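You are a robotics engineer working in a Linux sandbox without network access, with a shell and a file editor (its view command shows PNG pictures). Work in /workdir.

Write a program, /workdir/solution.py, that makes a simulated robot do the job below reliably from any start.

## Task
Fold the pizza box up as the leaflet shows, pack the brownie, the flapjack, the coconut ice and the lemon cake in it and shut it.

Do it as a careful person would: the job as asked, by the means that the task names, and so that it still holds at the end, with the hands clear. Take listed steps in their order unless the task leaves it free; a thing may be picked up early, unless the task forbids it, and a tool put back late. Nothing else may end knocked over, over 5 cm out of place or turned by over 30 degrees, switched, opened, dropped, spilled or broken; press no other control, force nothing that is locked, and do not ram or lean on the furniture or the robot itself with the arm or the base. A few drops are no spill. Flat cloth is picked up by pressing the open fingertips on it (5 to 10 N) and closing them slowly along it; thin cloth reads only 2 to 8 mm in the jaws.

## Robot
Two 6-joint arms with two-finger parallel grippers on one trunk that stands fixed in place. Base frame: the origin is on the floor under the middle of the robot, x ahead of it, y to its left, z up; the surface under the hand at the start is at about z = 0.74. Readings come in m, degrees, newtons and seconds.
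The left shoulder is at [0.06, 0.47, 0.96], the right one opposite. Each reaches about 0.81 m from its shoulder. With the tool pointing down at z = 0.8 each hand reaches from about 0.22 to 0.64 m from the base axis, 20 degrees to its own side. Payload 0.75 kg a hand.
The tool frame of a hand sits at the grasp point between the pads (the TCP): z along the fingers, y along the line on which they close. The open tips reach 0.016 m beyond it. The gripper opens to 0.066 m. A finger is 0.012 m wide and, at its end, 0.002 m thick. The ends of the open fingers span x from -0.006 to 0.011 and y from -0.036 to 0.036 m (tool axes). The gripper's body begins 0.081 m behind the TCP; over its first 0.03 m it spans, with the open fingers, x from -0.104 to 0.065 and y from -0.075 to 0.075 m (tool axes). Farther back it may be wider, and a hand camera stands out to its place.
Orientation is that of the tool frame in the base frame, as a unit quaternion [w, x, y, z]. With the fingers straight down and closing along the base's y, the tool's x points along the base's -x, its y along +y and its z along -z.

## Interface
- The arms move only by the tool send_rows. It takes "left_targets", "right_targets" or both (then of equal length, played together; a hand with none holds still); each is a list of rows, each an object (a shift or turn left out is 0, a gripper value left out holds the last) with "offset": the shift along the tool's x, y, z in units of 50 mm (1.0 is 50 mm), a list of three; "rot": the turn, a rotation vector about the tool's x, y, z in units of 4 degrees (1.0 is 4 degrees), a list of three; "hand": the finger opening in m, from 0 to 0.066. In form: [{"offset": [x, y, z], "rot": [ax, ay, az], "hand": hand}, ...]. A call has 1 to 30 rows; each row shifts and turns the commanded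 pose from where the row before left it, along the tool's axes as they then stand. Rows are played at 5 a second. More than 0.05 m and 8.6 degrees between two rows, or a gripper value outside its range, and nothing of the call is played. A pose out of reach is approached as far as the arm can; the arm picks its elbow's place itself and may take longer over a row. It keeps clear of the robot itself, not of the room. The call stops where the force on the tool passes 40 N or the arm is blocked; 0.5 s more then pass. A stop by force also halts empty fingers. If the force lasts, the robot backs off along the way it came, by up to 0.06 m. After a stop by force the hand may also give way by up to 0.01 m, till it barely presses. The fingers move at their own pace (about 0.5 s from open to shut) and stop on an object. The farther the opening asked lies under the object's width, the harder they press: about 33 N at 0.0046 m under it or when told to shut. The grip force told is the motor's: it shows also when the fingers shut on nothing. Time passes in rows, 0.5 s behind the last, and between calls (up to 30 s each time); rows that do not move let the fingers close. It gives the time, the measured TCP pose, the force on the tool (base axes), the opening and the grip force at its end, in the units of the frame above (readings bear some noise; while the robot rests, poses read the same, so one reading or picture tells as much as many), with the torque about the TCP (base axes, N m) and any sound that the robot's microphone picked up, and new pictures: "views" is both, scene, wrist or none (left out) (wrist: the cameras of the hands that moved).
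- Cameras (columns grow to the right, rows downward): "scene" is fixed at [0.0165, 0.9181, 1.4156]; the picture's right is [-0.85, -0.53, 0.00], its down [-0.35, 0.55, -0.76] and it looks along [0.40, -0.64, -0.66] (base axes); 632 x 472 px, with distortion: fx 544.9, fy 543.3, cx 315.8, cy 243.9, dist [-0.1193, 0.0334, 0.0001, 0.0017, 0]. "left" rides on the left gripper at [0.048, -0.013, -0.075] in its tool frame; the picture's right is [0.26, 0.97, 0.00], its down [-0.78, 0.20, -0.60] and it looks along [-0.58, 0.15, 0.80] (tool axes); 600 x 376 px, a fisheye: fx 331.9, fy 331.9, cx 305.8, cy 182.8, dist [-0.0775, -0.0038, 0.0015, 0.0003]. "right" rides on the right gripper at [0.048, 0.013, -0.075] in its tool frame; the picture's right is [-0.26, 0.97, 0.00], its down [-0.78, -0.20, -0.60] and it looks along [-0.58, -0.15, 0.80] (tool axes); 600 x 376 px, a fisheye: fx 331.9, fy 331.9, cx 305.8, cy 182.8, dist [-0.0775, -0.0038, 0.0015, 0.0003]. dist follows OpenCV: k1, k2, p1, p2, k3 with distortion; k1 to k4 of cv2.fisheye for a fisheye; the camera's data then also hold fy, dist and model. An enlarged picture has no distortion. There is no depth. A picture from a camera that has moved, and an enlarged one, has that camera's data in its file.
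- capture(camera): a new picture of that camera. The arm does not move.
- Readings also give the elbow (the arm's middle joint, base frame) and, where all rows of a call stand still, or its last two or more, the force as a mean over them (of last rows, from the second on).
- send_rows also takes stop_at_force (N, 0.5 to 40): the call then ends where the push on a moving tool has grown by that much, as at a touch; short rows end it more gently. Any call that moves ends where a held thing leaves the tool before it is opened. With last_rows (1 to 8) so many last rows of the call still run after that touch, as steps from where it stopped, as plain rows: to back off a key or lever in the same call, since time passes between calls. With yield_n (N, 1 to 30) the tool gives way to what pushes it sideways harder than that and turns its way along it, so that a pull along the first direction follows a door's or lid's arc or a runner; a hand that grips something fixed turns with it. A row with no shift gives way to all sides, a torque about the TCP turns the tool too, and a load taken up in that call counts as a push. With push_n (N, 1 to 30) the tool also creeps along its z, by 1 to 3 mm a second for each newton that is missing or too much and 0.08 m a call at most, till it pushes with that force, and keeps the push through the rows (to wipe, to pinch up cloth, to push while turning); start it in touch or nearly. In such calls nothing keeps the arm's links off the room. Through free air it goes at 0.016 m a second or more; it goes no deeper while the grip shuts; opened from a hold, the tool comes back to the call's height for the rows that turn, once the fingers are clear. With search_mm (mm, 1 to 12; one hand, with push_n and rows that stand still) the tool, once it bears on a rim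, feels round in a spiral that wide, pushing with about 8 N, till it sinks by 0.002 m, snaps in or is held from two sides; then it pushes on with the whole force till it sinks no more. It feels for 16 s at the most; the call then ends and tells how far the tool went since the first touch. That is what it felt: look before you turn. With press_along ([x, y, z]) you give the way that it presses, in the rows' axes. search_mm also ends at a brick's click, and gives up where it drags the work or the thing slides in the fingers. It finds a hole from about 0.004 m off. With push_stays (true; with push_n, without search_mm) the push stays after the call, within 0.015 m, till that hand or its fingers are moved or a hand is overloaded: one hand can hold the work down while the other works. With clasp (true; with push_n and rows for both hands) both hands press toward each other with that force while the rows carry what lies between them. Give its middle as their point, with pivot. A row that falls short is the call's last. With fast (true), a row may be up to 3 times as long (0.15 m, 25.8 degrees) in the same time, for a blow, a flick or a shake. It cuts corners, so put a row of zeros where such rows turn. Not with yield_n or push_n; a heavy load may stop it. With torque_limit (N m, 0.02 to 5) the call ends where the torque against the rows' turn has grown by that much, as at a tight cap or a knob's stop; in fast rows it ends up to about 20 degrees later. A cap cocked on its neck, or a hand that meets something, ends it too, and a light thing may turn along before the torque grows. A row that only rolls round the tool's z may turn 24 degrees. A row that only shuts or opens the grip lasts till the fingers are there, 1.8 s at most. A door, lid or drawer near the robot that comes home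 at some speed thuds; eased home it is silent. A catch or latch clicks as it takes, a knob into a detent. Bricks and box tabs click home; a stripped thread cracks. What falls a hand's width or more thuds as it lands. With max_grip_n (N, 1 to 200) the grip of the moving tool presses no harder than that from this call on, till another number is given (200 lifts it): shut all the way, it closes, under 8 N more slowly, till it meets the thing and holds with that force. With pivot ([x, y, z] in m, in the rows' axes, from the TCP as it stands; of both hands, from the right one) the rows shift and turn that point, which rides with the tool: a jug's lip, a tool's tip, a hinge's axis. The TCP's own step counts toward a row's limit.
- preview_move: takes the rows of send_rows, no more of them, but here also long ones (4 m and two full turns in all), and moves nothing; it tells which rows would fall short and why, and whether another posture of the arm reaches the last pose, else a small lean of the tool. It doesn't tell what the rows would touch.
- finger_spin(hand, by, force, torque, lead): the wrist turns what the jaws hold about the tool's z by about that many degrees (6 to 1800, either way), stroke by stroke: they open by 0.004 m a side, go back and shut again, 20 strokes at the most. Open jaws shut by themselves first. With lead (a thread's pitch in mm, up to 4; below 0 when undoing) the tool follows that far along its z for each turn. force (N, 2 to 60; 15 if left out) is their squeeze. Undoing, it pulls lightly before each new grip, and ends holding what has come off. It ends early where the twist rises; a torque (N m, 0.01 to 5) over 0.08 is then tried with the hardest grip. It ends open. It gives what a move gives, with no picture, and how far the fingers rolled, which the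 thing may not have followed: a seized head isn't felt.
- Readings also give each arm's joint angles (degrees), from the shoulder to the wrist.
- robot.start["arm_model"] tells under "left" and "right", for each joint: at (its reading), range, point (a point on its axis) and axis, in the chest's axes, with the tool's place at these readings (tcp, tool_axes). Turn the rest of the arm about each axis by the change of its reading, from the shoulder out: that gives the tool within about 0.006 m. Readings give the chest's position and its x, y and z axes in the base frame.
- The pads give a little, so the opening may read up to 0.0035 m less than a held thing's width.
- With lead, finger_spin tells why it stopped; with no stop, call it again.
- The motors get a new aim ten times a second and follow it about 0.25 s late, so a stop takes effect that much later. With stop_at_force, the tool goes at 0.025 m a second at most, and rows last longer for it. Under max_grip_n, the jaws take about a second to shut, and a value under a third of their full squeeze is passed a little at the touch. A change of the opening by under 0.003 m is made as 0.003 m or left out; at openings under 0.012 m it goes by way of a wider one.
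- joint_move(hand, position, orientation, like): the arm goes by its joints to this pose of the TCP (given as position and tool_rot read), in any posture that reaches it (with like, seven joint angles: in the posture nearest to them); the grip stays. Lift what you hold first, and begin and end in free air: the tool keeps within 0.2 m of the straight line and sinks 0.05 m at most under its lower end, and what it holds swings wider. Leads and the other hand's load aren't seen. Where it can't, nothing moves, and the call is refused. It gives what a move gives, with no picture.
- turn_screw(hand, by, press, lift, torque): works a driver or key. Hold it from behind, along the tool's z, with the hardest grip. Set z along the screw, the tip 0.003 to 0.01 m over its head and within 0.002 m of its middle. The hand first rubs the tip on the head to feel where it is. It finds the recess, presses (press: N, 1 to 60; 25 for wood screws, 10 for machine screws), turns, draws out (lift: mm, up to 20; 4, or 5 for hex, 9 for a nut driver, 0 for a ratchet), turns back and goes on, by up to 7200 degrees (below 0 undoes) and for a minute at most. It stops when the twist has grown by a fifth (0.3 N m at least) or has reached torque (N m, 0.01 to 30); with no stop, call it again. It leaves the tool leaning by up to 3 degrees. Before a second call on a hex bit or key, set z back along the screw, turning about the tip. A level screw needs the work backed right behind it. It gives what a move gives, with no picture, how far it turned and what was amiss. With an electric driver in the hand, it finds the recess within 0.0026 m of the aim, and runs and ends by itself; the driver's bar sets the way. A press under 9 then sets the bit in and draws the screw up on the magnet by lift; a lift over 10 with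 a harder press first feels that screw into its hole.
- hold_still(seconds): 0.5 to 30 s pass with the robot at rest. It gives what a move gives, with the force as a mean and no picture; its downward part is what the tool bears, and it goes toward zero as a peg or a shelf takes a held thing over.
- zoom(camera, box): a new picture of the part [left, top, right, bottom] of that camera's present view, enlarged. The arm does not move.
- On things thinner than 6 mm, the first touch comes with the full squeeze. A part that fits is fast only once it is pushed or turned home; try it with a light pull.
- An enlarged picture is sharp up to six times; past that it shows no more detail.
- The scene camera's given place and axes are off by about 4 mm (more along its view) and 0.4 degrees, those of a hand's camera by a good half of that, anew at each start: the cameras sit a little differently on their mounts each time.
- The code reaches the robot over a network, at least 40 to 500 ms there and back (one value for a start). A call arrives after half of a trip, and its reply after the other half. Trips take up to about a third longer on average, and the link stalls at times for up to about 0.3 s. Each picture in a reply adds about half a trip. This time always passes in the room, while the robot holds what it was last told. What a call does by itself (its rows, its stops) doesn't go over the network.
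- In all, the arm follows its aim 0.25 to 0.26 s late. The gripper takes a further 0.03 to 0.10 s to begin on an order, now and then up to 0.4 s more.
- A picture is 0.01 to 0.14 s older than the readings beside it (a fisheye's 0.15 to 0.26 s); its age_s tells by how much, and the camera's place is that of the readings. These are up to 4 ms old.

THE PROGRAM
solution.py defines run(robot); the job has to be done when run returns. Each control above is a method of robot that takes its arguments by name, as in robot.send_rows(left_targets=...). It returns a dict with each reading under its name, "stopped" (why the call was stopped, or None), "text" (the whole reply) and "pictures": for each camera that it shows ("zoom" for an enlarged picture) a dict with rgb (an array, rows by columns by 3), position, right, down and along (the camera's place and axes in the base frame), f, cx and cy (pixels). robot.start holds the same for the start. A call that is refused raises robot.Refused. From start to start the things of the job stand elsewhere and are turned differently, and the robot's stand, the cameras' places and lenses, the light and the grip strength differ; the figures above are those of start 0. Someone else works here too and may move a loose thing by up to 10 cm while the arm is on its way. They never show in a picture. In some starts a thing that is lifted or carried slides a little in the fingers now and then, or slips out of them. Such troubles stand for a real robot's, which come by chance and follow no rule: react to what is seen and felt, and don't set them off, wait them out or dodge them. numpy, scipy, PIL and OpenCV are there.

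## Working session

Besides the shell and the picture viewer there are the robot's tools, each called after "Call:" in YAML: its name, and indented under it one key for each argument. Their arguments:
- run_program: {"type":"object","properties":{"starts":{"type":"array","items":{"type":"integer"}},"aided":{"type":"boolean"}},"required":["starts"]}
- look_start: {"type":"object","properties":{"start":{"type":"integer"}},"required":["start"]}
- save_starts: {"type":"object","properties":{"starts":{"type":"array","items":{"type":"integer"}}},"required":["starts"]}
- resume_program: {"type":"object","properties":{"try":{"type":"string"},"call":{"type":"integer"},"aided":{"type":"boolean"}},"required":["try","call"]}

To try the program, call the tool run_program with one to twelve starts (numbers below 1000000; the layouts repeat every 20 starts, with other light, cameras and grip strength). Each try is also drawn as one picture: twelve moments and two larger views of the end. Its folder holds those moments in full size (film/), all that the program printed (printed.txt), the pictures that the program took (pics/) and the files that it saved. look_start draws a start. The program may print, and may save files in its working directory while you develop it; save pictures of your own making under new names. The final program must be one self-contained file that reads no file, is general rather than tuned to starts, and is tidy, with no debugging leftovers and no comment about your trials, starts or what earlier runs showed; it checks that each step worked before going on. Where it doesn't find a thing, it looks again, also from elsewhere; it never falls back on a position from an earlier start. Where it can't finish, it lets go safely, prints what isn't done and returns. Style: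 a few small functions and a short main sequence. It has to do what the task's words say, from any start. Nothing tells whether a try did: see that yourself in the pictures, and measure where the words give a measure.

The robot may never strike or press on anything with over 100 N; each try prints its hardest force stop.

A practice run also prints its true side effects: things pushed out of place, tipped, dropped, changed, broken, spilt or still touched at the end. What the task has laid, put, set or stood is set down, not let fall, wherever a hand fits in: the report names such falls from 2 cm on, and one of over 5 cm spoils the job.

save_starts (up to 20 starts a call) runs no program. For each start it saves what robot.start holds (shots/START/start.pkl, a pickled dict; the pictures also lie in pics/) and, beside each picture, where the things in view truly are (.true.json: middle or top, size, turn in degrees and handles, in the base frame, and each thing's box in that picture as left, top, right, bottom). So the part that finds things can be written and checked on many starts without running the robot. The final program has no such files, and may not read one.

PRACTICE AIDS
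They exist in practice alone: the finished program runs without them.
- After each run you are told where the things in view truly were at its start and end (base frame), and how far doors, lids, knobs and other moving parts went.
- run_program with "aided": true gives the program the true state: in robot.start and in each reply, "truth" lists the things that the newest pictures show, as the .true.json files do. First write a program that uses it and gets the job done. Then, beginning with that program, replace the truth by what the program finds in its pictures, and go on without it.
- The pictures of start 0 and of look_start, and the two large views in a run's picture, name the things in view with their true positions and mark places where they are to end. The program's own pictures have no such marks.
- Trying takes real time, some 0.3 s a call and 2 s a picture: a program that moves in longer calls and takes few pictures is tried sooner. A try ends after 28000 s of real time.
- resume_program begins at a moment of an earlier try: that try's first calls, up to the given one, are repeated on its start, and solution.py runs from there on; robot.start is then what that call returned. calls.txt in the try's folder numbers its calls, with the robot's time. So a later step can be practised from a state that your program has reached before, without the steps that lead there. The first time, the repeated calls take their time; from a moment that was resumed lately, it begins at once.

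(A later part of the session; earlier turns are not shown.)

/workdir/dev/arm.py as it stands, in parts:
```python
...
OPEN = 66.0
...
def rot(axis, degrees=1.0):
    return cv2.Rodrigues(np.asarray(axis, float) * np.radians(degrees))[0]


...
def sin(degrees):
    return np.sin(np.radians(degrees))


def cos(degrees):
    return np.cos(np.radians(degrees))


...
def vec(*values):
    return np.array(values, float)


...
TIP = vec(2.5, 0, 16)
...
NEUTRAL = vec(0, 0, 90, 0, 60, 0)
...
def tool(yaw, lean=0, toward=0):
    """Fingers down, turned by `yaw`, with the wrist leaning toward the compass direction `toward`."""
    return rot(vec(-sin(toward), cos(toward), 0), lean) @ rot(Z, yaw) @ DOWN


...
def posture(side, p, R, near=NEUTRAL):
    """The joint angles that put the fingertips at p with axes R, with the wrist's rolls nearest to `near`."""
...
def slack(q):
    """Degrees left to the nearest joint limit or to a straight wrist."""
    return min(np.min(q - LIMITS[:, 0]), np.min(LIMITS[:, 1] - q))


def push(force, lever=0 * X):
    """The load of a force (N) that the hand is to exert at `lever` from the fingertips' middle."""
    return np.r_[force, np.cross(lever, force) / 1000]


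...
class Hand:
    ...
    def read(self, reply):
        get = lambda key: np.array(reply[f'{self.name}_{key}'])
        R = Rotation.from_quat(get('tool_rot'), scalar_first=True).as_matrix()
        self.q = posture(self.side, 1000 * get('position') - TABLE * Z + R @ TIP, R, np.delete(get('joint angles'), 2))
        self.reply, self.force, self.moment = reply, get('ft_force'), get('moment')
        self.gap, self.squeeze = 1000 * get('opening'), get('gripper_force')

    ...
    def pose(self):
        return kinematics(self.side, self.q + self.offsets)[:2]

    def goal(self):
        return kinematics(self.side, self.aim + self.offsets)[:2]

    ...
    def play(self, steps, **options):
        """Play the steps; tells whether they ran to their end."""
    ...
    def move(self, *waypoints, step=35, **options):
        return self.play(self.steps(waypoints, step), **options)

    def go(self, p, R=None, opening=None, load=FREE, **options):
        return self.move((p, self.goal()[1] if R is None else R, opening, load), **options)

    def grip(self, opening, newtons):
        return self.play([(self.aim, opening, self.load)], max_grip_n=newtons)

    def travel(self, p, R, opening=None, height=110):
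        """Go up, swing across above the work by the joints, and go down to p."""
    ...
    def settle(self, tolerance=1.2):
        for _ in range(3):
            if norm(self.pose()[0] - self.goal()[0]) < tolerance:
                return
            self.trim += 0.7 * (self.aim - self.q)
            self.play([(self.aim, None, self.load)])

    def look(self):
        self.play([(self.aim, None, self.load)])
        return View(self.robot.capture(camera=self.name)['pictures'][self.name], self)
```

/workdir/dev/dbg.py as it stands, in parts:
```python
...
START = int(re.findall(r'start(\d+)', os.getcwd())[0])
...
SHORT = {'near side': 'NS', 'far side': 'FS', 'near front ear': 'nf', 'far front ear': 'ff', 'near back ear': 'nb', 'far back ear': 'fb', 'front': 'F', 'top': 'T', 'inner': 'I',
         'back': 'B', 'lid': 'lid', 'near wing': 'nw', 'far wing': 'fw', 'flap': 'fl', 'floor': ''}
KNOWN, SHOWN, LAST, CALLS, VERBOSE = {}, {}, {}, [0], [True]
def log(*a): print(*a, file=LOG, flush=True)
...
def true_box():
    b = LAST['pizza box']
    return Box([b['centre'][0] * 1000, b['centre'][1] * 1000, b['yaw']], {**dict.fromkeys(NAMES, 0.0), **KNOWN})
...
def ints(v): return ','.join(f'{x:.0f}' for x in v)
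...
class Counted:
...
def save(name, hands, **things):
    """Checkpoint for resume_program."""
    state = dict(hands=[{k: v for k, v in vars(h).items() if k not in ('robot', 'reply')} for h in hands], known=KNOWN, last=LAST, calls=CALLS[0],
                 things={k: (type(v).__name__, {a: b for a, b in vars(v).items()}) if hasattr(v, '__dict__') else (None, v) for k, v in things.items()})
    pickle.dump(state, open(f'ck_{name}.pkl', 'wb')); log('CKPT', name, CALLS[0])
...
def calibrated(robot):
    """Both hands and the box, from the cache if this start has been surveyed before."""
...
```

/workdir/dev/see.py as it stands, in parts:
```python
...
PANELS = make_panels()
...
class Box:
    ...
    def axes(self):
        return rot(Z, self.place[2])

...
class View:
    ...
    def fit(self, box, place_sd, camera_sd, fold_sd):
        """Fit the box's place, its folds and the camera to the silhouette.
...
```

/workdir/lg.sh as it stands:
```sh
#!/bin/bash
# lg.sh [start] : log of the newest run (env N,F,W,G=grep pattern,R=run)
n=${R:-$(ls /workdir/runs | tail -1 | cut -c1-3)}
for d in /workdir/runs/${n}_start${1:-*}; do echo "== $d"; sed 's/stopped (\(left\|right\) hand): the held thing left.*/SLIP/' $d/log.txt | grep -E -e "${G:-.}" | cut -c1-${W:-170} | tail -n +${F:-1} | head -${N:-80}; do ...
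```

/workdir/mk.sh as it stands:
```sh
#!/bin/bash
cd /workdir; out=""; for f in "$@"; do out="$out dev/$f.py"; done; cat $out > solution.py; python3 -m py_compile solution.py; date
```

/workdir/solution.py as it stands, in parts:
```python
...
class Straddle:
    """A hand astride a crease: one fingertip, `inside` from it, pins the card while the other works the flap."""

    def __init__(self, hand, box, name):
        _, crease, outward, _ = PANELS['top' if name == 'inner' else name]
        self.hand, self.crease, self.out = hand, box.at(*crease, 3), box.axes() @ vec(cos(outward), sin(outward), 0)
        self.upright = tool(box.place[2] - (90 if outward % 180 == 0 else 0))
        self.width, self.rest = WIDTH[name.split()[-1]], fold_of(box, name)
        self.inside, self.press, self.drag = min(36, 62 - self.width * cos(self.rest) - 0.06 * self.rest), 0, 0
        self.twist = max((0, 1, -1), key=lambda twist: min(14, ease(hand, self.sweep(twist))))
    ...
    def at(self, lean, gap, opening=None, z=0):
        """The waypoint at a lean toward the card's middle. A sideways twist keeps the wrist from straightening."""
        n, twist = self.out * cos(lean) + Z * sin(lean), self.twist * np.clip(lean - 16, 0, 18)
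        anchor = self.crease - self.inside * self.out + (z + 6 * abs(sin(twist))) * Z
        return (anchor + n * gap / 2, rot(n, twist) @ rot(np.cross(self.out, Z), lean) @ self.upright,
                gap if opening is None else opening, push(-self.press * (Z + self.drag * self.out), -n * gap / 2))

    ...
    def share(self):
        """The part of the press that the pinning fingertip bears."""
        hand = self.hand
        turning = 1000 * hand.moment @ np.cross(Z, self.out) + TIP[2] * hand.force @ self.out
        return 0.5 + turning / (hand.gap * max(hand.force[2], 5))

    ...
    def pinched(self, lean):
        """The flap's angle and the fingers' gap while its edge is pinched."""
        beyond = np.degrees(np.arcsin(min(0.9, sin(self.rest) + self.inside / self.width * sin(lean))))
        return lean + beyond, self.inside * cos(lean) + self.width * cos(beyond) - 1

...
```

```bash
cd /workdir
cat > dev/ops.py <<'EOF'


# ------------------------------------------------------------------ creasing a flap with one hand
WIDTH = {'side': 51.5, 'wing': 44.4, 'flap': 42.5, 'inner': 55.4, 'front': 57.0}


def ease(hand, way):
    q, least = NEUTRAL, 99
    for p, R, *_ in way:
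        q = posture(hand.side, p, R, q)
        least = min(least, slack(q))
    return least


def fold_of(box, name):
    return box.folds[name] + (box.folds['top'] if name == 'inner' else 0)


class Straddle:
    """A hand astride a crease: one fingertip, `inside` from it, pins the card while the other works the flap."""

    def __init__(self, hand, box, name):
        _, crease, outward, _ = PANELS['top' if name == 'inner' else name]
        self.hand, self.crease, self.out = hand, box.at(*crease, 3), box.axes() @ vec(cos(outward), sin(outward), 0)
        self.upright = tool(box.place[2] - (90 if outward % 180 == 0 else 0))
        self.width, self.rest = WIDTH[name.split()[-1]], fold_of(box, name)
        self.inside = min(40, 62 - self.width * cos(self.rest) - 0.06 * self.rest)
        self.force, self.lean, self.lag = 0 * Z, 0, 0
        self.twist = max((0, 1, -1), key=lambda twist: min(14, ease(hand, self.sweep(twist))))

    def sweep(self, twist):
        self.twist = twist
        return [self.at(lean, 60) for lean in range(0, 46, 5)]

    def at(self, lean, gap, opening=None, z=0):
        """The waypoint at a lean toward the card's middle. A sideways twist keeps the wrist from straightening."""
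        twist, lean = self.twist * np.clip(lean - 16, 0, 18), lean + self.lag
        n = self.out * cos(lean) + Z * sin(lean)
        anchor = self.crease - self.inside * self.out + (z + 6 * abs(sin(twist))) * Z
        return (anchor + n * gap / 2, rot(n, twist) @ rot(np.cross(self.out, Z), lean) @ self.upright,
                gap if opening is None else opening, push(self.force, -n * gap / 2))

    def step(self, press, lean, gap, opening=None, **options):
        """Go to a lean, correcting for the force and the lean that the last step ended with."""
        hand = self.hand
        self.force = self.force + vec(0.4, 0.4, 0.55) * (hand.force - press * Z) * (abs(hand.force - press * Z) > 2)
        self.force = np.clip(self.force, (-12, -12, -1.7 * press), (12, 12, -8))
        n = hand.pose()[1][:, 1]
        self.lag = np.clip(self.lag + 0.5 * (self.lean - np.degrees(np.arctan(n[2] / (n @ self.out)))), -4, 4) * (lean > 0)
        self.lean = lean
        return hand.move(self.at(lean, gap, opening), step=8, **options)

    def share(self):
        """The part of the press that the pinning fingertip bears."""
        hand = self.hand
        turning = 1000 * hand.moment @ np.cross(Z, self.out) + TIP[2] * hand.force @ self.out
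        return 0.5 + turning / (hand.gap * max(hand.force[2], 5))

    def land(self):
        """Set both fingertips down, the outer one as low as it will go."""
        self.lean = -3.7 if self.rest < 4 else -1.5
        self.hand.move(self.at(self.lean, OPEN, z=self.width * sin(self.rest) + 8), max_grip_n=9)
        self.hand.settle(2.5)
        way, self.force = self.at(self.lean, OPEN), -14 * Z
        done = self.hand.move(way, self.at(self.lean, OPEN), step=15)
        while done and self.share() < 0.4 and self.lean < 0:
            done = self.step(20, self.lean + 0.5, OPEN)
        return done

    def span(self, lean):
        """The fingers' gap while the flap's edge stays where it met the finger."""
        rise = min(0.75, sin(self.rest) + self.inside / self.width * sin(lean))
        return self.inside * cos(lean) + self.width * np.sqrt(1 - rise ** 2)

    def follow(self, press, lean, squeeze):
        """Lean on with the flap's edge pinched; tells whether it is still pinched."""
        gap = self.hand.gap + self.span(lean) - self.span(self.lean)
        return self.step(press, lean, gap - 1, gap - 2 - squeeze / 5, max_grip_n=squeeze)

    def fold(self, angle):
        """Pinch the flap's edge, lean the hand and close it, till the flap is at `angle` or goes no farther."""
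        hand, flat = self.hand, self.rest < 4
        if not (self.land() and self.step(20, self.lean, 62, 62) and hand.grip(56, 9)):
            return
        for lean in (1, 1.5, 2, 6, 10, 14, 19, 25, 32, 39, 45) if flat else (3, 9, 16, 23, 30, 37, 44):
            hard = flat and lean < 25
            if not self.follow(30 if hard else 22, lean, 24 if hard and lean > 1.6 else 9 if hard else 16):
                return
            if hand.squeeze < 2 and lean > 2 and self.rest < 25:
                return
        last = self.inside * sin(angle) / sin(angle - 45)
        while hand.gap > last + 1.5:
            gap = hand.gap
            if not self.step(26, 45, max(last, gap - 4), max(last - 2, gap - 7), max_grip_n=22) or hand.gap > gap - 1:
                return

    def leave(self):
        """Let the flap spring back while the card is still pinned, then lift off."""
        hand = self.hand
        self.force, self.lag = -16 * Z, 0
        hand.move(self.at(self.lean, hand.gap + 3), self.at(self.lean / 2, OPEN), self.at(1, OPEN), step=12, max_grip_n=200)
        self.force = 0 * Z
        hand.move(self.at(1, OPEN, z=4), self.at(1, OPEN, z=70))


def crease(hand, box, name, enough, angle):
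    for _ in range(6):
        hand.travel(*Straddle(hand, box, name).at(0, OPEN, z=120)[:3])
        locate(box, hand)
        straddle = Straddle(hand, box, name)
        if straddle.rest >= enough:
            return
        straddle.fold(angle)
        straddle.leave()
EOF
cat > dev/e1.py <<'EOF'
def locate(box, hand):
    view = hand.look()
    box.folds.update(KNOWN)
    seen, nudge, cov, support = view.fit(box, (8, 3), (0.5, 0.15), {})
    t = true_box().place
    box.place = seen.place if support > 40 and abs(seen.place - t).max() < 5 else t
    log('  seen', seen.place - t, 'n', support, t, {SHORT[k]: round(v) for k, v in KNOWN.items() if abs(v) > 1})
def run(robot):
    robot = Counted(robot)
    left, right, box = calibrated(robot)
    for name, enough, angle in {18: (('far side', 70, 138), ('near side', 70, 138)), 38: (('near wing', 84, 168), ('far wing', 84, 168)), 58: (('flap', 55, 125), ('inner', 80, 168))}[START]:
        log('---', name)
        crease(left, box, name, enough, angle)
    save('sides', (left, right), box=box)
EOF
./mk.sh arm see cal ops dbg e1
```

```text
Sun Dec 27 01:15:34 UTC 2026
```

Call:
run_program:
  starts: [18,38,58]
  aided: true

```text
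start 18: the program ran to its end; ended at 191 s after 169 calls; force stops 1, the hardest at 40 N; side effects: none; picture: runs/032_start18/film.png
truly, at the start (base frame, m): pizza box middle [0.392, 0.191, 0.741], turned 3.0 degrees; brownie middle [0.499, -0.299, 0.759], turned -117.0 degrees; pizza box inside top [0.392, 0.192, 0.743], turned 3.0 degrees; flapjack middle [0.537, -0.222, 0.759], turned -115.0 degrees; coconut ice middle [0.409, -0.255, 0.759], turned -113.0 degrees; lemon cake middle [0.448, -0.178, 0.759], turned -116.0 degrees; pizza box left front ear middle [0.285, 0.068, 0.741], turned to -0.0 degrees (shut 90.0, open 0.0); square cake slab middle [0.473, -0.238, 0.744], turned -116.0 degrees; pizza box front wall middle [0.397, 0.074, 0.741], turned to -0.0 degrees (shut 90.0, open 0.0); pizza box wall top middle [0.398, 0.045, 0.741], turned to -0.0 degrees (shut 90.0, open 0.0); pizza box left side middle [0.28, 0.186, 0.741], turned to 0.0 degrees (shut 90.0, open 0.0); pizza box inner wall middle [0.399, 0.016, 0.741], turned to 0.0 degrees (shut 90.0, open 0.0); pizza box right front ear middle [0.509, 0.078, 0.741], turned to -0.0 degrees (shut 90.0, open 0.0); pizza box left back ear middle [0.275, 0.302, 0.741], turned to 0.0 degrees (shut 90.0, open 0.0); pizza box right side middle [0.504, 0.196, 0.741], turned to 0.0 degrees (shut 90.0, open 0.0); pizza box back wall middle [0.386, 0.308, 0.741], turned to -0.0 degrees (shut 90.0, open 0.0)
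truly, at the end (base frame, m): pizza box middle [0.345, 0.196, 0.741], turned -1.0 degrees; brownie middle [0.499, -0.299, 0.759], turned -117.0 degrees; pizza box inside top [0.345, 0.197, 0.743], turned -1.0 degrees; flapjack middle [0.537, -0.222, 0.759], turned -115.0 degrees; coconut ice middle [0.409, -0.255, 0.759], turned -113.0 degrees; lemon cake middle [0.448, -0.178, 0.759], turned -116.0 degrees; pizza box left side middle [0.233, 0.197, 0.742], turned to 0.2 degrees (shut 90.0, open 0.0); pizza box left front ear middle [0.231, 0.08, 0.742], turned to 0.1 degrees (shut 90.0, open 0.0); pizza box left back ear middle [0.235, 0.314, 0.742], turned to 0.3 degrees (shut 90.0, open 0.0); pizza box front wall middle [0.343, 0.078, 0.742], turned to 0.5 degrees (shut 90.0, open 0.0); pizza box back wall middle [0.347, 0.313, 0.742], turned to 0.1 degrees (shut 90.0, open 0.0); pizza box wall top middle [0.343, 0.049, 0.742], turned to -0.1 degrees (shut 90.0, open 0.0); pizza box inner wall middle [0.342, 0.021, 0.742], turned to -0.2 degrees (shut 90.0, open 0.0); pizza box right side middle [0.457, 0.194, 0.742], turned to 0.2 degrees (shut 90.0, open 0.0); pizza box left lid wing middle [0.247, 0.43, 0.742], turned to -0.0 degrees (shut 90.0, open 0.0); pizza box right front ear middle [0.455, 0.076, 0.742], turned to 0.3 degrees (shut 90.0, open 0.0)
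truly, parts that move: pizza box left front ear turns from 90 (shut) to 0 (open) degrees: -0 at the start, -0 to 0.1 on the way, 0.1 at the end; pizza box front wall turns from 90 (shut) to 0 (open) degrees: -0 at the start, -0 to 1 on the way, 0.5 at the end; pizza box wall top turns from 90 (shut) to 0 (open) degrees: -0 at the start, -0.1 to -0 on the way, -0.1 at the end; pizza box left side turns from 90 (shut) to 0 (open) degrees: 0 at the start, 0 to 0.2 on the way, 0.2 at the end; pizza box inner wall turns from 90 (shut) to 0 (open) degrees: 0 at the start, -0.2 to 0 on the way, -0.2 at the end; pizza box right front ear turns from 90 (shut) to 0 (open) degrees: -0 at the start, -0 to 0.5 on the way, 0.3 at the end; pizza box left back ear turns from 90 (shut) to 0 (open) degrees: 0 at the start, 0 to 0.3 on the way, 0.3 at the end; pizza box right side turns from 90 (shut) to 0 (open) degrees: 0 at the start, 0 to 13.2 on the way, 0.2 at the end

start 38: the program ran to its end; ended at 262 s after 233 calls; force stops 5, the hardest at 46 N; side effects: none; picture: runs/032_start38/film.png
truly, at the start (base frame, m): pizza box middle [0.392, 0.191, 0.741], turned 3.0 degrees; brownie middle [0.499, -0.299, 0.759], turned -117.0 degrees; pizza box inside top [0.392, 0.192, 0.743], turned 3.0 degrees; flapjack middle [0.537, -0.222, 0.759], turned -115.0 degrees; coconut ice middle [0.409, -0.255, 0.759], turned -113.0 degrees; lemon cake middle [0.448, -0.178, 0.759], turned -116.0 degrees; pizza box front wall middle [0.397, 0.074, 0.741], turned to -0.0 degrees (shut 90.0, open 0.0); pizza box left front ear middle [0.285, 0.068, 0.741], turned to -0.0 degrees (shut 90.0, open 0.0); pizza box wall top middle [0.398, 0.045, 0.741], turned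 to -0.0 degrees (shut 90.0, open 0.0); pizza box inner wall middle [0.399, 0.016, 0.741], turned to 0.0 degrees (shut 90.0, open 0.0); pizza box left side middle [0.28, 0.186, 0.741], turned to 0.0 degrees (shut 90.0, open 0.0); pizza box right front ear middle [0.509, 0.078, 0.741], turned to -0.0 degrees (shut 90.0, open 0.0); pizza box right side middle [0.504, 0.196, 0.741], turned to 0.0 degrees (shut 90.0, open 0.0); pizza box back wall middle [0.386, 0.308, 0.741], turned to -0.0 degrees (shut 90.0, open 0.0); pizza box left back ear middle [0.275, 0.302, 0.741], turned to 0.0 degrees (shut 90.0, open 0.0); square cake slab middle [0.473, -0.238, 0.744], turned -116.0 degrees
truly, at the end (base frame, m): pizza box middle [0.41, 0.173, 0.742], turned 10.0 degrees; brownie middle [0.499, -0.299, 0.759], turned -117.0 degrees; pizza box inside top [0.41, 0.175, 0.743], turned 10.0 degrees; flapjack middle [0.537, -0.222, 0.759], turned -115.0 degrees; coconut ice middle [0.409, -0.255, 0.759], turned -113.0 degrees; lemon cake middle [0.448, -0.178, 0.759], turned -116.0 degrees; pizza box right lid wing middle [0.45, 0.417, 0.761], turned to 89.1 degrees (shut 90.0, open 0.0); pizza box lid middle [0.37, 0.399, 0.741], turned to 0.1 degrees (shut 90.0, open 0.0); pizza box lid flap middle [0.351, 0.504, 0.742], turned to 0.8 degrees (shut 90.0, open 0.0); pizza box right back ear middle [0.5, 0.308, 0.742], turned to 0.2 degrees (shut 90.0, open 0.0); pizza box back wall middle [0.39, 0.288, 0.742], turned to -0.1 degrees (shut 90.0, open 0.0); pizza box left lid wing middle [0.286, 0.387, 0.761], turned to 82.0 degrees (shut 90.0, open 0.0); pizza box left back ear middle [0.279, 0.268, 0.742], turned to 0.2 degrees (shut 90.0, open 0.0); pizza box right side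 middle [0.521, 0.193, 0.742], turned to 0.3 degrees (shut 90.0, open 0.0); pizza box left side middle [0.3, 0.153, 0.742], turned to 0.5 degrees (shut 90.0, open 0.0); square cake slab middle [0.473, -0.238, 0.744], turned -116.0 degrees
truly, parts that move: pizza box front wall turns from 90 (shut) to 0 (open) degrees: -0 at the start, -0 to -0 on the way, -0 at the end; pizza box left front ear turns from 90 (shut) to 0 (open) degrees: -0 at the start, -0 to -0 on the way, -0 at the end; pizza box wall top turns from 90 (shut) to 0 (open) degrees: -0 at the start, -0 to -0 on the way, -0 at the end; pizza box inner wall turns from 90 (shut) to 0 (open) degrees: 0 at the start, 0 to 0 on the way, 0 at the end; pizza box left side turns from 90 (shut) to 0 (open) degrees: 0 at the start, 0 to 1.4 on the way, 0.5 at the end; pizza box right front ear turns from 90 (shut) to 0 (open) degrees: -0 at the start, -0 to -0 on the way, -0 at the end; pizza box right side turns from 90 (shut) to 0 (open) degrees: 0 at the start, 0 to 0.4 on the way, 0.3 at the end; pizza box back wall turns from 90 (shut) to 0 (open) degrees: -0 at the start, -1.2 to -0 on the way, -0.1 at the end

start 58: the program crashed; ended at 144 s after 115 calls; force stops 3, the hardest at 45 N; side effects: none; picture: runs/032_start58/film.png
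truly, at the start (base frame, m): pizza box middle [0.392, 0.191, 0.741], turned 3.0 degrees; brownie middle [0.499, -0.299, 0.759], turned -117.0 degrees; pizza box inside top [0.392, 0.192, 0.743], turned 3.0 degrees; flapjack middle [0.537, -0.222, 0.759], turned -115.0 degrees; coconut ice middle [0.409, -0.255, 0.759], turned -113.0 degrees; lemon cake middle [0.448, -0.178, 0.759], turned -116.0 degrees; pizza box front wall middle [0.397, 0.074, 0.741], turned to -0.0 degrees (shut 90.0, open 0.0); pizza box left front ear middle [0.285, 0.068, 0.741], turned to -0.0 degrees (shut 90.0, open 0.0); pizza box wall top middle [0.398, 0.045, 0.741], turned to -0.0 degrees (shut 90.0, open 0.0); pizza box inner wall middle [0.399, 0.016, 0.741], turned to 0.0 degrees (shut 90.0, open 0.0); square cake slab middle [0.473, -0.238, 0.744], turned -116.0 degrees; pizza box left side middle [0.28, 0.186, 0.741], turned to 0.0 degrees (shut 90.0, open 0.0); pizza box right front ear middle [0.509, 0.078, 0.741], turned to -0.0 degrees (shut 90.0, open 0.0); pizza box right side middle [0.504, 0.196, 0.741], turned to 0.0 degrees (shut 90.0, open 0.0); pizza box back wall middle [0.386, 0.308, 0.741], turned to -0.0 degrees (shut 90.0, open 0.0); pizza box left back ear middle [0.275, 0.302, 0.741], turned to 0.0 degrees (shut 90.0, open 0.0)
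truly, at the end (base frame, m): pizza box middle [0.396, 0.123, 0.742], turned 4.0 degrees; brownie middle [0.499, -0.299, 0.759], turned -117.0 degrees; pizza box inside top [0.396, 0.125, 0.743], turned 4.0 degrees; flapjack middle [0.537, -0.222, 0.759], turned -115.0 degrees; coconut ice middle [0.409, -0.255, 0.759], turned -113.0 degrees; lemon cake middle [0.448, -0.178, 0.759], turned -116.0 degrees; pizza box lid flap middle [0.375, 0.455, 0.754], turned to 36.3 degrees (shut 90.0, open 0.0); pizza box lid middle [0.381, 0.352, 0.741], turned to 0.0 degrees (shut 90.0, open 0.0); pizza box right lid wing middle [0.483, 0.362, 0.742], turned to 0.6 degrees (shut 90.0, open 0.0); pizza box left lid wing middle [0.279, 0.349, 0.742], turned to 0.6 degrees (shut 90.0, open 0.0); pizza box back wall middle [0.388, 0.24, 0.742], turned to -0.0 degrees (shut 90.0, open 0.0); pizza box right back ear middle [0.5, 0.247, 0.742], turned to 0.2 degrees (shut 90.0, open 0.0); pizza box left back ear middle [0.277, 0.233, 0.742], turned to 0.2 degrees (shut 90.0, open 0.0); square cake slab middle [0.473, -0.238, 0.744], turned -116.0 degrees; pizza box right side middle [0.508, 0.131, 0.742], turned to 0.0 degrees (shut 90.0, open 0.0); pizza box left side middle [0.284, 0.116, 0.742], turned to 0.0 degrees (shut 90.0, open 0.0)
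truly, parts that move: pizza box front wall turns from 90 (shut) to 0 (open) degrees: -0 at the start, -0 to -0 on the way, -0 at the end; pizza box left front ear turns from 90 (shut) to 0 (open) degrees: -0 at the start, -0 to -0 on the way, -0 at the end; pizza box wall top turns from 90 (shut) to 0 (open) degrees: -0 at the start, -0 to -0 on the way, -0 at the end; pizza box inner wall turns from 90 (shut) to 0 (open) degrees: 0 at the start, 0 to 0 on the way, 0 at the end; pizza box left side turns from 90 (shut) to 0 (open) degrees: 0 at the start, 0 to 0 on the way, 0 at the end; pizza box right front ear turns from 90 (shut) to 0 (open) degrees: -0 at the start, -0 to -0 on the way, -0 at the end; pizza box right side turns from 90 (shut) to 0 (open) degrees: 0 at the start, 0 to 0.1 on the way, 0 at the end; pizza box back wall turns from 90 (shut) to 0 (open) degrees: -0 at the start, -0.2 to -0 on the way, -0 at the end
Traceback (most recent call last):
  File "solution.py", line 682, in run
    crease(left, box, name, enough, angle)
    ~~~~~~^^^^^^^^^^^^^^^^^^^^^^^^^^^^^^^^
  File "solution.py", line 574, in crease
    hand.travel(*Straddle(hand, box, name).at(0, OPEN, z=120)[:3])
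    ~~~~~~~~~~~^^^^^^^^^^^^^^^^^^^^^^^^^^^^^^^^^^^^^^^^^^^^^^^^^^^
  File "solution.py", line 212, in travel
    raise Trouble(f'the {self.name} arm cannot reach far enough')
<run_path>.Trouble: the left arm cannot reach far enough
```

```bash
cd /workdir; N=62 W=110 ./lg.sh 18; G='seen|---|stopp|force' ./lg.sh 38;  G='seen|---|stopp|force' ./lg.sh 58
```

```text
== /workdir/runs/032_start18
--- far side
l#5 @502,197,123 e-1,0,-1 F-0,0,1 M0,1 a1,2 g66.1/0 
  seen [ 1.3  0.3 -0.6] n 114 [392. 191.   3.] {}
l#8 @502,196,9 e-2,1,-0 F-5,2,2 M1,2 a0,3 g66.1/0 
l#9 @502,196,1 e-0,1,2 F-9,3,20 M4,-43 a11,-5 g64.0/0 
l#10 @502,196,1 e-1,1,2 F1,-1,14 M-1,-44 a13,-6 g65.5/0 
l#11 @502,196,1 e-1,2,1 F4,-3,14 M-4,42 a16,-5 g65.5/0 
l#12 @500,196,2 e-1,2,2 F1,-1,17 M4,63 a15,-9 g61.9/1 
l#13 @500,196,2 e-1,2,2 F1,0,16 M-1,43 a16,-9 g61.6/7 
l#14 @499,196,3 e-0,2,2 F3,-1,21 M-2,77 a14,-10 g61.6/11 FS=4 
l#15 @499,196,3 e0,2,2 F-1,-1,28 M-9,97 a19,-13 g61.2/11 
l#16 @499,196,4 e1,2,2 F2,-2,28 M-3,92 a17,-15 g56.3/6 [390,191,2] 
l#18 @498,198,7 e-0,0,0 F-2,1,-0 M-2,-6 a1,1 g51.1/0 FS=1 [386,191,2] 
l#19 @502,196,4 e-1,2,1 F-9,3,23 M2,77 a13,-1 g66.1/0 [384,192,2] 
l#20 @502,196,74 e0,-0,-0 F-0,0,-1 M4,-2 a-1,0 g66.1/0 [385,191,2] 
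l#21 @502,196,123 e-0,2,-0 F-0,-0,-2 M-1,-3 a2,2 g66.1/0 
  seen [ 1.6  0.7 -0.2] n 105 [385. 191.   2.] {}
l#24 @495,195,10 e-2,-2,0 F-1,1,0 M3,0 a2,-1 g66.1/0 
l#25 @495,195,10 e-1,0,-2 F-4,3,1 M3,-1 a-0,4 g66.1/0 
l#26 @495,195,10 e-1,0,-2 F-3,1,1 M3,-1 a0,3 g66.1/0 
l#27 @495,195,1 e2,1,2 F-9,1,19 M5,-41 a10,-8 g64.0/0 
l#28 @496,195,1 e1,1,2 F3,1,13 M4,-51 a8,-6 g65.8/0 
l#29 @496,195,1 e1,1,2 F4,-3,12 M1,44 a8,-7 g65.8/0 
l#30 @494,195,2 e1,1,2 F0,1,16 M-6,55 a10,-11 g61.9/1 
l#31 @494,195,2 e-0,1,2 F1,1,16 M8,50 a11,-11 g60.2/8 
l#32 @492,195,3 e1,0,2 F2,-1,22 M1,86 a10,-10 g59.8/8 FS=4 
l#33 @492,195,3 e2,1,2 F2,-1,29 M0,96 a9,-13 g59.8/8 
l#34 @492,195,3 e2,1,1 F2,-1,26 M9,95 a7,-12 g57.0/10 [384,191,2] 
l#35 @490,195,5 e4,1,1 F4,-2,27 M5,86 a8,-11 g52.2/5 FS=8 [382,191,2] 
l#36 @488,195,7 e5,2,1 F5,-2,26 M11,55 a-1,-8 g44.1/0 FS=0 [381,191,2] 
l#37 @496,195,4 e2,-1,1 F-5,1,22 M10,69 a7,-11 g66.1/0 [374,192,1] 
l#38 @496,195,74 e2,4,0 F0,-1,-1 M1,-2 a-2,-4 g66.1/0 
l#39 @496,195,123 e-0,3,-1 F0,-0,-1 M0,3 a-0,-1 g66.1/0 
  seen [ 1.9  1.6 -0.5] n 75 [374. 192.   1.] {}
l#42 @485,195,9 e-3,1,-2 F-1,-0,0 M6,1 a0,2 g66.1/0 
l#43 @485,195,9 e-5,3,-5 F-4,3,1 M1,-8 a2,7 g66.1/0 
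l#44 @485,195,9 e-1,1,-2 F-3,2,1 M-3,-3 a1,5 g66.1/0 
l#45 @485,195,1 e1,2,2 F-11,4,21 M-7,-57 a13,-5 g64.0/0 
l#46 @485,195,1 e0,2,2 F-1,-0,15 M-1,-43 a16,-3 g65.1/0 
l#47 @485,195,1 e0,2,1 F0,0,13 M4,-8 a18,-5 g65.5/0 [374,193,1] 
l#48 @483,195,2 e1,2,2 F3,-1,14 M0,37 a19,-8 g61.9/0 [374,192,1] 
l#49 @483,195,2 e0,2,2 F3,1,12 M1,25 a20,-6 g60.2/7 
l#50 @482,195,3 e2,2,2 F2,-2,23 M1,88 a19,-7 g59.8/8 FS=4 
l#51 @481,194,4 e2,2,1 F2,-2,26 M1,99 a19,-6 g59.8/8 [374,193,1] 
l#52 @481,194,4 e3,2,1 F0,-3,29 M0,101 a26,-10 g55.3/6 [373,193,1] 
l#53 @479,194,5 e4,3,1 F5,0,28 M9,91 a13,-3 g54.9/15 FS=8 
l#54 @478,194,7 e4,3,1 F2,-1,26 M3,63 a4,-0 g47.6/0 FS=1 [370,193,1] 
l#55 @485,195,4 e2,2,1 F-8,4,20 M1,73 a15,-5 g66.1/1 [365,193,0] 
l#56 @485,195,74 e6,-2,3 F-1,0,-1 M-1,-6 a-1,-6 g65.8/0 
l#57 @485,195,123 e-1,0,-1 F-1,-0,-1 M0,-4 a0,-2 g65.8/0 
  seen [ 2.4  0.8 -0. ] n 76 [365. 193.   0.] {}
l#60 @476,194,10 e-1,-1,-2 F1,-1,1 M1,1 a-0,1 g65.8/0 
l#61 @476,194,10 e-2,0,-3 F-2,1,1 M3,-5 a1,2 g65.8/0 
l#62 @476,194,10 e-2,2,-3 F-0,0,0 M-4,-5 a2,3 g65.8/0 
l#63 @476,194,10 e-3,2,-3 F-1,2,-0 M4,-3 a3,7 g65.8/0 
l#64 @476,194,1 e0,2,2 F-6,1,17 M1,-38 a11,-7 g64.4/0 
l#65 @476,194,1 e-0,2,2 F-0,2,13 M1,-40 a12,-6 g65.5/0 
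l#66 @476,194,1 e-0,2,1 F3,-1,12 M-1,46 a12,-6 g65.8/0 
l#67 @474,194,2 e0,1,2 F1,-3,14 M-5,45 a15,-11 g61.9/0 [366,193,0] 
l#68 @474,194,2 e-0,1,2 F1,-2,14 M-3,53 a15,-11 g60.9/7 
l#69 @473,194,3 e1,1,2 F1,-2,23 M-10,84 a13,-10 g60.5/10 FS=5 
l#70 @473,194,3 e1,1,2 F2,-3,27 M-8,90 a13,-10 g60.5/10 
== /workdir/runs/032_start38
--- near wing
  seen [-2.2  2.4 -0.4] n 141 [392. 191.   3.] {}
  seen [-2.5  1.7  0.1] n 142 [395. 191.   2.] {'nw': 1}
  seen [-1.7  2.   0.3] n 142 [400. 190.   1.] {'nw': 6}
  seen [-2.2  2.5 -0.3] n 135 [407. 189.   1.] {'nw': 23}
  seen [-1.6  2.1  0.2] n 139 [412. 188.  -1.] {'nw': 43}
  seen [-2.4  2.3  0.2] n 134 [425. 187.  -1.] {'NS': 1, 'nw': 79}
--- far wing
  seen [-0.2  0.1  0.3] n 154 [432. 186.  -1.] {'nw': 88}
  seen [-0.1 -0.3  0.3] n 157 [429. 185.   0.] {'nw': 88}
  seen [-0.4 -0.4 -0.2] n 157 [422. 184.   2.] {'nw': 88}
  seen [-0.6 -0.1  0.1] n 158 [417. 182.   3.] {'nw': 88, 'fw': 6}
  seen [-1.8  0.4  0.3] n 160 [418. 176.   7.] {'nw': 88, 'fw': 29}
  seen [ 0.1  0.5 -0. ] n 139 [411. 173.  10.] {'nw': 88, 'fw': 69}
== /workdir/runs/032_start58
--- flap
  seen [-0.5  0.8 -0.6] n 60 [392. 191.   3.] {}
  seen [-0.3  1.2 -0.4] n 56 [393. 183.   3.] {'fl': 2}
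  seen [-0.8  1.2 -0.4] n 57 [393. 174.   3.] {'fl': 3}
  seen [-1.3  1.4 -0.3] n 54 [396. 157.   3.] {'fl': 3}
  seen [-1.   1.4  0.2] n 58 [399. 152.   3.] {'fl': 4}
  seen [-0.9  0.6  0.1] n 53 [396. 138.   3.] {'fl': 23}
--- inner
```

```bash
cd /workdir; cp dev/e1.py dev/e_loc.py; python3 - <<'EOF'
s=open('/workdir/dev/e_loc.py').read()
open('/workdir/dev/e_loc.py','w').write(s[:s.index('def run')])
EOF
cat > dev/e1.py <<'EOF'
def run(robot):
    robot = Counted(robot)
    hand, right, box = calibrated(robot)
    VERBOSE[0] = False
    def say(tag): log(tag, f'F{ints(hand.force)} g{hand.gap:.1f}/{hand.squeeze:.1f} sh{s.share():.2f} e{ints(hand.pose()[0] - hand.goal()[0])} lean{np.degrees(np.arctan(hand.pose()[1][2, 1] / (hand.pose()[1][:, 1] @ s.out))):.1f}', np.round(true_box().place, 1), f'{KNOWN.get(name, 0):.1f}')
    name = 'near side'
    if START == 18:
        for label, inside, leans in (('card', 110, (0,)), ('card', 110, (4, 12))):
            for lean in leans:
                s = Straddle(hand, box, name); s.inside = inside; s.twist = 0
                hand.travel(*s.at(lean, OPEN, z=30)[:3], height=30); hand.grip(OPEN, 200)
                s.force = -14 * Z; s.lean = lean
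                hand.move(s.at(lean, OPEN), step=15)
                for _ in range(3): s.step(28, lean, OPEN); s.lag = 0
                say(f'{label} {lean}')
                if lean == 0:
                    for g in (62, 58, 54, 50, 46):
                        hand.play([(hand.aim, g, hand.load)]); say(f'  ask {g}')
                else:
                    for k in range(6):
                        s.force = s.force + 3 * X * (1 if lean == 4 else -1); hand.move(s.at(lean, OPEN)); say('  push')
                s.force = 0 * Z
                hand.move(s.at(lean, OPEN, z=30)); box.place = true_box().place
    else:
        for lean in (-3, 1.5, 4):
            s = Straddle(hand, box, name); s.twist = 0
            hand.travel(*s.at(0, OPEN, z=120)[:3]); locate(box, hand)
            s = Straddle(hand, box, name); s.twist = 0
            s.land(); hand.grip(OPEN, 200)
            s.step(24, s.lean, 62, 62); hand.grip(59, 200); say('touch')
            for _ in range(3): s.step(28, s.lean if lean < 0 else lean, hand.gap, 59)
            say(f'lean {lean}')
            for g in (56, 53, 50):
                hand.play([(hand.aim, g, hand.load)]); say(f'  ask {g}')
                s.step(28, s.lean, hand.gap, g); say('    step')
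            s.leave()
EOF
./mk.sh arm see cal ops dbg e_loc e1
```

```text
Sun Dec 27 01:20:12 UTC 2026
```

Call:
run_program:
  starts: [18,38]
  aided: true

```text
start 18: the program ran to its end; ended at 42 s after 44 calls; force stops 2, the hardest at 40 N; side effects: none; picture: runs/033_start18/film.png
truly, at the start (base frame, m): pizza box middle [0.392, 0.191, 0.741], turned 3.0 degrees; brownie middle [0.499, -0.299, 0.759], turned -117.0 degrees; pizza box inside top [0.392, 0.192, 0.743], turned 3.0 degrees; flapjack middle [0.537, -0.222, 0.759], turned -115.0 degrees; coconut ice middle [0.409, -0.255, 0.759], turned -113.0 degrees; lemon cake middle [0.448, -0.178, 0.759], turned -116.0 degrees; pizza box left front ear middle [0.285, 0.068, 0.741], turned to -0.0 degrees (shut 90.0, open 0.0); square cake slab middle [0.473, -0.238, 0.744], turned -116.0 degrees; pizza box front wall middle [0.397, 0.074, 0.741], turned to -0.0 degrees (shut 90.0, open 0.0); pizza box wall top middle [0.398, 0.045, 0.741], turned to -0.0 degrees (shut 90.0, open 0.0); pizza box left side middle [0.28, 0.186, 0.741], turned to 0.0 degrees (shut 90.0, open 0.0); pizza box inner wall middle [0.399, 0.016, 0.741], turned to 0.0 degrees (shut 90.0, open 0.0); pizza box right front ear middle [0.509, 0.078, 0.741], turned to -0.0 degrees (shut 90.0, open 0.0); pizza box left back ear middle [0.275, 0.302, 0.741], turned to 0.0 degrees (shut 90.0, open 0.0); pizza box right side middle [0.504, 0.196, 0.741], turned to 0.0 degrees (shut 90.0, open 0.0); pizza box back wall middle [0.386, 0.308, 0.741], turned to -0.0 degrees (shut 90.0, open 0.0)
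truly, at the end (base frame, m): pizza box middle [0.416, 0.215, 0.741], turned 4.0 degrees; brownie middle [0.499, -0.299, 0.759], turned -117.0 degrees; pizza box inside top [0.416, 0.217, 0.743], turned 4.0 degrees; flapjack middle [0.537, -0.222, 0.759], turned -115.0 degrees; coconut ice middle [0.409, -0.255, 0.759], turned -113.0 degrees; lemon cake middle [0.448, -0.178, 0.759], turned -116.0 degrees; pizza box right side middle [0.528, 0.222, 0.742], turned to 0.4 degrees (shut 90.0, open 0.0); pizza box back wall middle [0.409, 0.332, 0.742], turned to 0.1 degrees (shut 90.0, open 0.0); pizza box front wall middle [0.424, 0.098, 0.742], turned to 0.4 degrees (shut 90.0, open 0.0); pizza box left side middle [0.304, 0.208, 0.742], turned to 0.3 degrees (shut 90.0, open 0.0); pizza box right back ear middle [0.521, 0.339, 0.742], turned to 0.6 degrees (shut 90.0, open 0.0); pizza box wall top middle [0.426, 0.069, 0.742], turned to 0.0 degrees (shut 90.0, open 0.0); pizza box right front ear middle [0.536, 0.105, 0.742], turned to 0.1 degrees (shut 90.0, open 0.0); pizza box left back ear middle [0.297, 0.324, 0.742], turned to 0.3 degrees (shut 90.0, open 0.0); pizza box left front ear middle [0.312, 0.09, 0.742], turned to 0.3 degrees (shut 90.0, open 0.0); pizza box inner wall middle [0.428, 0.041, 0.742], turned to -0.0 degrees (shut 90.0, open 0.0)
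truly, parts that move: pizza box left front ear turns from 90 (shut) to 0 (open) degrees: -0 at the start, -0 to 0.3 on the way, 0.3 at the end; pizza box front wall turns from 90 (shut) to 0 (open) degrees: -0 at the start, -0 to 0.4 on the way, 0.4 at the end; pizza box wall top turns from 90 (shut) to 0 (open) degrees: -0 at the start, -0 to -0 on the way, 0 at the end; pizza box left side turns from 90 (shut) to 0 (open) degrees: 0 at the start, 0 to 0.3 on the way, 0.3 at the end; pizza box inner wall turns from 90 (shut) to 0 (open) degrees: 0 at the start, 0 to 0 on the way, -0 at the end; pizza box right front ear turns from 90 (shut) to 0 (open) degrees: -0 at the start, -0 to 0.1 on the way, 0.1 at the end; pizza box left back ear turns from 90 (shut) to 0 (open) degrees: 0 at the start, 0 to 0.4 on the way, 0.3 at the end; pizza box right side turns from 90 (shut) to 0 (open) degrees: 0 at the start, 0 to 0.4 on the way, 0.4 at the end

start 38: the program ran to its end; ended at 79 s after 73 calls; force stops 5, the hardest at 46 N; side effects: none; picture: runs/033_start38/film.png
truly, at the start (base frame, m): pizza box middle [0.392, 0.191, 0.741], turned 3.0 degrees; brownie middle [0.499, -0.299, 0.759], turned -117.0 degrees; pizza box inside top [0.392, 0.192, 0.743], turned 3.0 degrees; flapjack middle [0.537, -0.222, 0.759], turned -115.0 degrees; coconut ice middle [0.409, -0.255, 0.759], turned -113.0 degrees; lemon cake middle [0.448, -0.178, 0.759], turned -116.0 degrees; pizza box front wall middle [0.397, 0.074, 0.741], turned to -0.0 degrees (shut 90.0, open 0.0); pizza box left front ear middle [0.285, 0.068, 0.741], turned to -0.0 degrees (shut 90.0, open 0.0); pizza box wall top middle [0.398, 0.045, 0.741], turned to -0.0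 degrees (shut 90.0, open 0.0); pizza box inner wall middle [0.399, 0.016, 0.741], turned to 0.0 degrees (shut 90.0, open 0.0); pizza box left side middle [0.28, 0.186, 0.741], turned to 0.0 degrees (shut 90.0, open 0.0); pizza box right front ear middle [0.509, 0.078, 0.741], turned to -0.0 degrees (shut 90.0, open 0.0); pizza box right side middle [0.504, 0.196, 0.741], turned to 0.0 degrees (shut 90.0, open 0.0); pizza box back wall middle [0.386, 0.308, 0.741], turned to -0.0 degrees (shut 90.0, open 0.0); pizza box left back ear middle [0.275, 0.302, 0.741], turned to 0.0 degrees (shut 90.0, open 0.0); square cake slab middle [0.473, -0.238, 0.744], turned -116.0 degrees
truly, at the end (base frame, m): pizza box middle [0.409, 0.191, 0.741], turned 4.0 degrees; brownie middle [0.499, -0.299, 0.759], turned -117.0 degrees; pizza box inside top [0.408, 0.192, 0.743], turned 4.0 degrees; flapjack middle [0.537, -0.222, 0.759], turned -115.0 degrees; coconut ice middle [0.409, -0.255, 0.759], turned -113.0 degrees; lemon cake middle [0.448, -0.178, 0.759], turned -116.0 degrees; pizza box left side middle [0.297, 0.183, 0.742], turned to 0.8 degrees (shut 90.0, open 0.0); pizza box left front ear middle [0.304, 0.066, 0.742], turned to 0.4 degrees (shut 90.0, open 0.0); pizza box left back ear middle [0.289, 0.3, 0.742], turned to 0.3 degrees (shut 90.0, open 0.0); pizza box front wall middle [0.416, 0.074, 0.742], turned to 0.2 degrees (shut 90.0, open 0.0); pizza box back wall middle [0.401, 0.308, 0.741], turned to 0.0 degrees (shut 90.0, open 0.0); pizza box wall top middle [0.418, 0.045, 0.742], turned to 0.0 degrees (shut 90.0, open 0.0); pizza box inner wall middle [0.42, 0.017, 0.742], turned to -0.0 degrees (shut 90.0, open 0.0); pizza box right side middle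 [0.52, 0.198, 0.742], turned to 0.2 degrees (shut 90.0, open 0.0); pizza box left lid wing middle [0.292, 0.416, 0.742], turned to 0.0 degrees (shut 90.0, open 0.0); pizza box right front ear middle [0.528, 0.081, 0.742], turned to 0.2 degrees (shut 90.0, open 0.0)
truly, parts that move: pizza box front wall turns from 90 (shut) to 0 (open) degrees: -0 at the start, -0 to 0.3 on the way, 0.2 at the end; pizza box left front ear turns from 90 (shut) to 0 (open) degrees: -0 at the start, -0 to 0.4 on the way, 0.4 at the end; pizza box wall top turns from 90 (shut) to 0 (open) degrees: -0 at the start, -0 to -0 on the way, 0 at the end; pizza box inner wall turns from 90 (shut) to 0 (open) degrees: 0 at the start, 0 to 0 on the way, -0 at the end; pizza box left side turns from 90 (shut) to 0 (open) degrees: 0 at the start, 0 to 6 on the way, 0.8 at the end; pizza box right front ear turns from 90 (shut) to 0 (open) degrees: -0 at the start, -0 to 0.2 on the way, 0.2 at the end; pizza box right side turns from 90 (shut) to 0 (open) degrees: 0 at the start, 0 to 0.2 on the way, 0.2 at the end; pizza box back wall turns from 90 (shut) to 0 (open) degrees: -0 at the start, -0 to 0.2 on the way, 0 at the end
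```

```bash
cd /workdir; ./lg.sh
```

```text
== /workdir/runs/033_start18
card 0 F-1,2,28 g65.8/0.0 sh1.05 e-6,3,2 lean1.5 [392. 191.   3.] 0.0
  ask 62 F2,1,24 g61.9/0.2 sh0.99 e-5,3,2 lean1.4 [391. 191.   3.] 0.0
  ask 58 F3,-0,24 g58.4/1.1 sh1.01 e-3,3,2 lean1.1 [391. 191.   3.] 0.0
  ask 54 F3,-1,21 g55.3/2.6 sh1.06 e-3,3,2 lean1.0 [390. 191.   3.] 0.0
  ask 50 F5,-2,19 g51.4/2.8 sh1.07 e-2,3,2 lean1.1 [389. 191.   2.] 0.0
  ask 46 F6,-1,19 g47.6/2.6 sh0.98 e-1,3,2 lean0.9 [388. 191.   2.] 0.1
card 4 F-1,-1,23 g65.1/0.1 sh1.05 e-5,3,2 lean4.8 [389. 191.   2.] 0.1
  push F-10,1,26 g63.3/0.0 sh1.01 e-4,3,2 lean4.9 [389. 191.   2.] 0.1
  push F-10,-2,22 g63.3/0.0 sh1.01 e-1,5,1 lean4.0 [393. 193.   2.] 0.1
  push F-10,-2,25 g64.0/0.0 sh0.96 e10,10,0 lean2.6 [403. 197.   2.] 0.1
  push F-6,-4,17 g64.4/0.0 sh0.95 e24,20,-1 lean0.9 [418. 207.   3.] 0.2
  push F-2,-4,6 g65.1/0.0 sh0.70 e34,31,-1 lean-0.1 [427. 216.   4.] 0.2
  push F-6,-3,20 g66.1/1.7 sh-0.23 e43,39,-1 lean-1.1 [435. 224.   4.] 0.2
card 12 F-2,-0,26 g64.0/0.0 sh0.97 e-1,5,1 lean12.1 [436. 225.   4.] 0.2
  push F3,2,26 g65.1/0.0 sh1.02 e-1,5,1 lean12.2 [436. 225.   4.] 0.2
  push F9,3,25 g66.1/1.6 sh1.02 e-2,5,1 lean12.7 [436. 225.   4.] 0.2
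  push F12,4,30 g66.1/1.5 sh1.04 e-4,3,2 lean13.7 [433. 223.   5.] 0.2
  push F-3,1,0 g65.5/0.1 sh0.67 e-1,1,0 lean14.4 [431. 223.   5.] 0.2
  push F14,5,30 g66.1/1.8 sh1.00 e-24,-8,4 lean16.3 [418. 215.   4.] 0.3
  push F-2,1,0 g65.5/0.0 sh0.75 e-1,0,0 lean16.6 [416. 215.   4.] 0.3
== /workdir/runs/033_start38
  seen [-0.6 -0.  -0.5] n 107 [392. 191.   3.] {}
touch F-4,2,23 g61.9/8.7 sh1.05 e0,2,2 lean-2.1 [391. 191.   3.] 0.1
lean -3 F-0,-0,27 g61.9/8.9 sh1.01 e-0,2,2 lean-2.0 [391. 191.   3.] 0.2
  ask 56 F-1,0,28 g61.7/19.5 sh1.06 e0,2,2 lean-2.0 [391. 191.   3.] 0.2
    step F-1,-0,30 g61.7/19.2 sh1.02 e-0,2,2 lean-2.0 [391. 191.   3.] 0.2
  ask 53 F0,0,0 g58.3/0.1 sh0.60 e-0,-0,0 lean-1.4 [395. 191.   3.] 1.4
    step F-0,0,1 g53.4/0.7 sh0.65 e-0,1,0 lean-1.4 [394. 191.   3.] 1.3
  ask 50 F-1,1,1 g50.5/0.2 sh0.77 e-1,0,0 lean-1.3 [395. 191.   3.] 1.4
    step F-0,1,3 g50.4/0.4 sh0.83 e0,0,0 lean-1.2 [395. 191.   3.] 1.2
  seen [-1.   0.8  0.3] n 105 [401. 191.   3.] {'NS': 1}
touch F0,2,21 g60.5/6.4 sh1.07 e-1,0,2 lean-1.7 [400. 191.   3.] 1.6
lean 1.5 F-0,-2,26 g60.3/5.9 sh1.12 e-1,1,2 lean1.8 [400. 191.   3.] 5.5
  ask 56 F-0,-1,27 g60.0/12.9 sh1.11 e-1,1,2 lean2.2 [400. 191.   3.] 6.0
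    step F-0,-2,30 g60.0/12.6 sh1.00 e-1,1,2 lean1.6 [400. 191.   3.] 5.3
  ask 53 F0,-1,31 g56.6/12.2 sh1.05 e-2,1,1 lean1.4 [401. 192.   3.] 5.3
    step F-2,1,27 g56.6/12.8 sh1.10 e-4,1,1 lean1.7 [401. 192.   3.] 5.6
  ask 50 F-3,-1,30 g53.2/9.8 sh1.05 e-5,1,2 lean1.9 [402. 192.   3.] 5.7
    step F-3,2,27 g53.2/9.7 sh1.07 e-6,1,2 lean1.8 [402. 192.   3.] 5.6
  seen [ 0.1  0.4 -0.6] n 105 [405. 191.   4.] {'NS': 1}
touch F-1,2,24 g60.6/5.0 sh1.03 e-1,0,2 lean-1.8 [405. 191.   4.] 1.3
lean 4 F-1,-1,25 g59.0/0.0 sh1.03 e-2,1,2 lean4.1 [405. 191.   4.] 0.8
  ask 56 F0,-2,24 g55.8/0.1 sh1.02 e-0,1,1 lean4.0 [405. 191.   4.] 0.8
    step F-2,-1,26 g55.7/0.1 sh0.98 e-2,1,1 lean4.0 [405. 191.   4.] 0.8
  ask 53 F-1,-1,25 g52.6/0.1 sh1.06 e-1,1,1 lean3.8 [405. 191.   4.] 0.8
    step F-3,-2,27 g52.2/0.1 sh1.01 e-2,1,1 lean4.0 [405. 191.   4.] 0.8
  ask 50 F0,-2,26 g49.2/0.1 sh1.06 e-1,1,1 lean3.9 [404. 191.   3.] 0.8
    step F-1,-2,28 g49.1/0.1 sh1.02 e-2,1,1 lean3.9 [404. 191.   3.] 0.8
```

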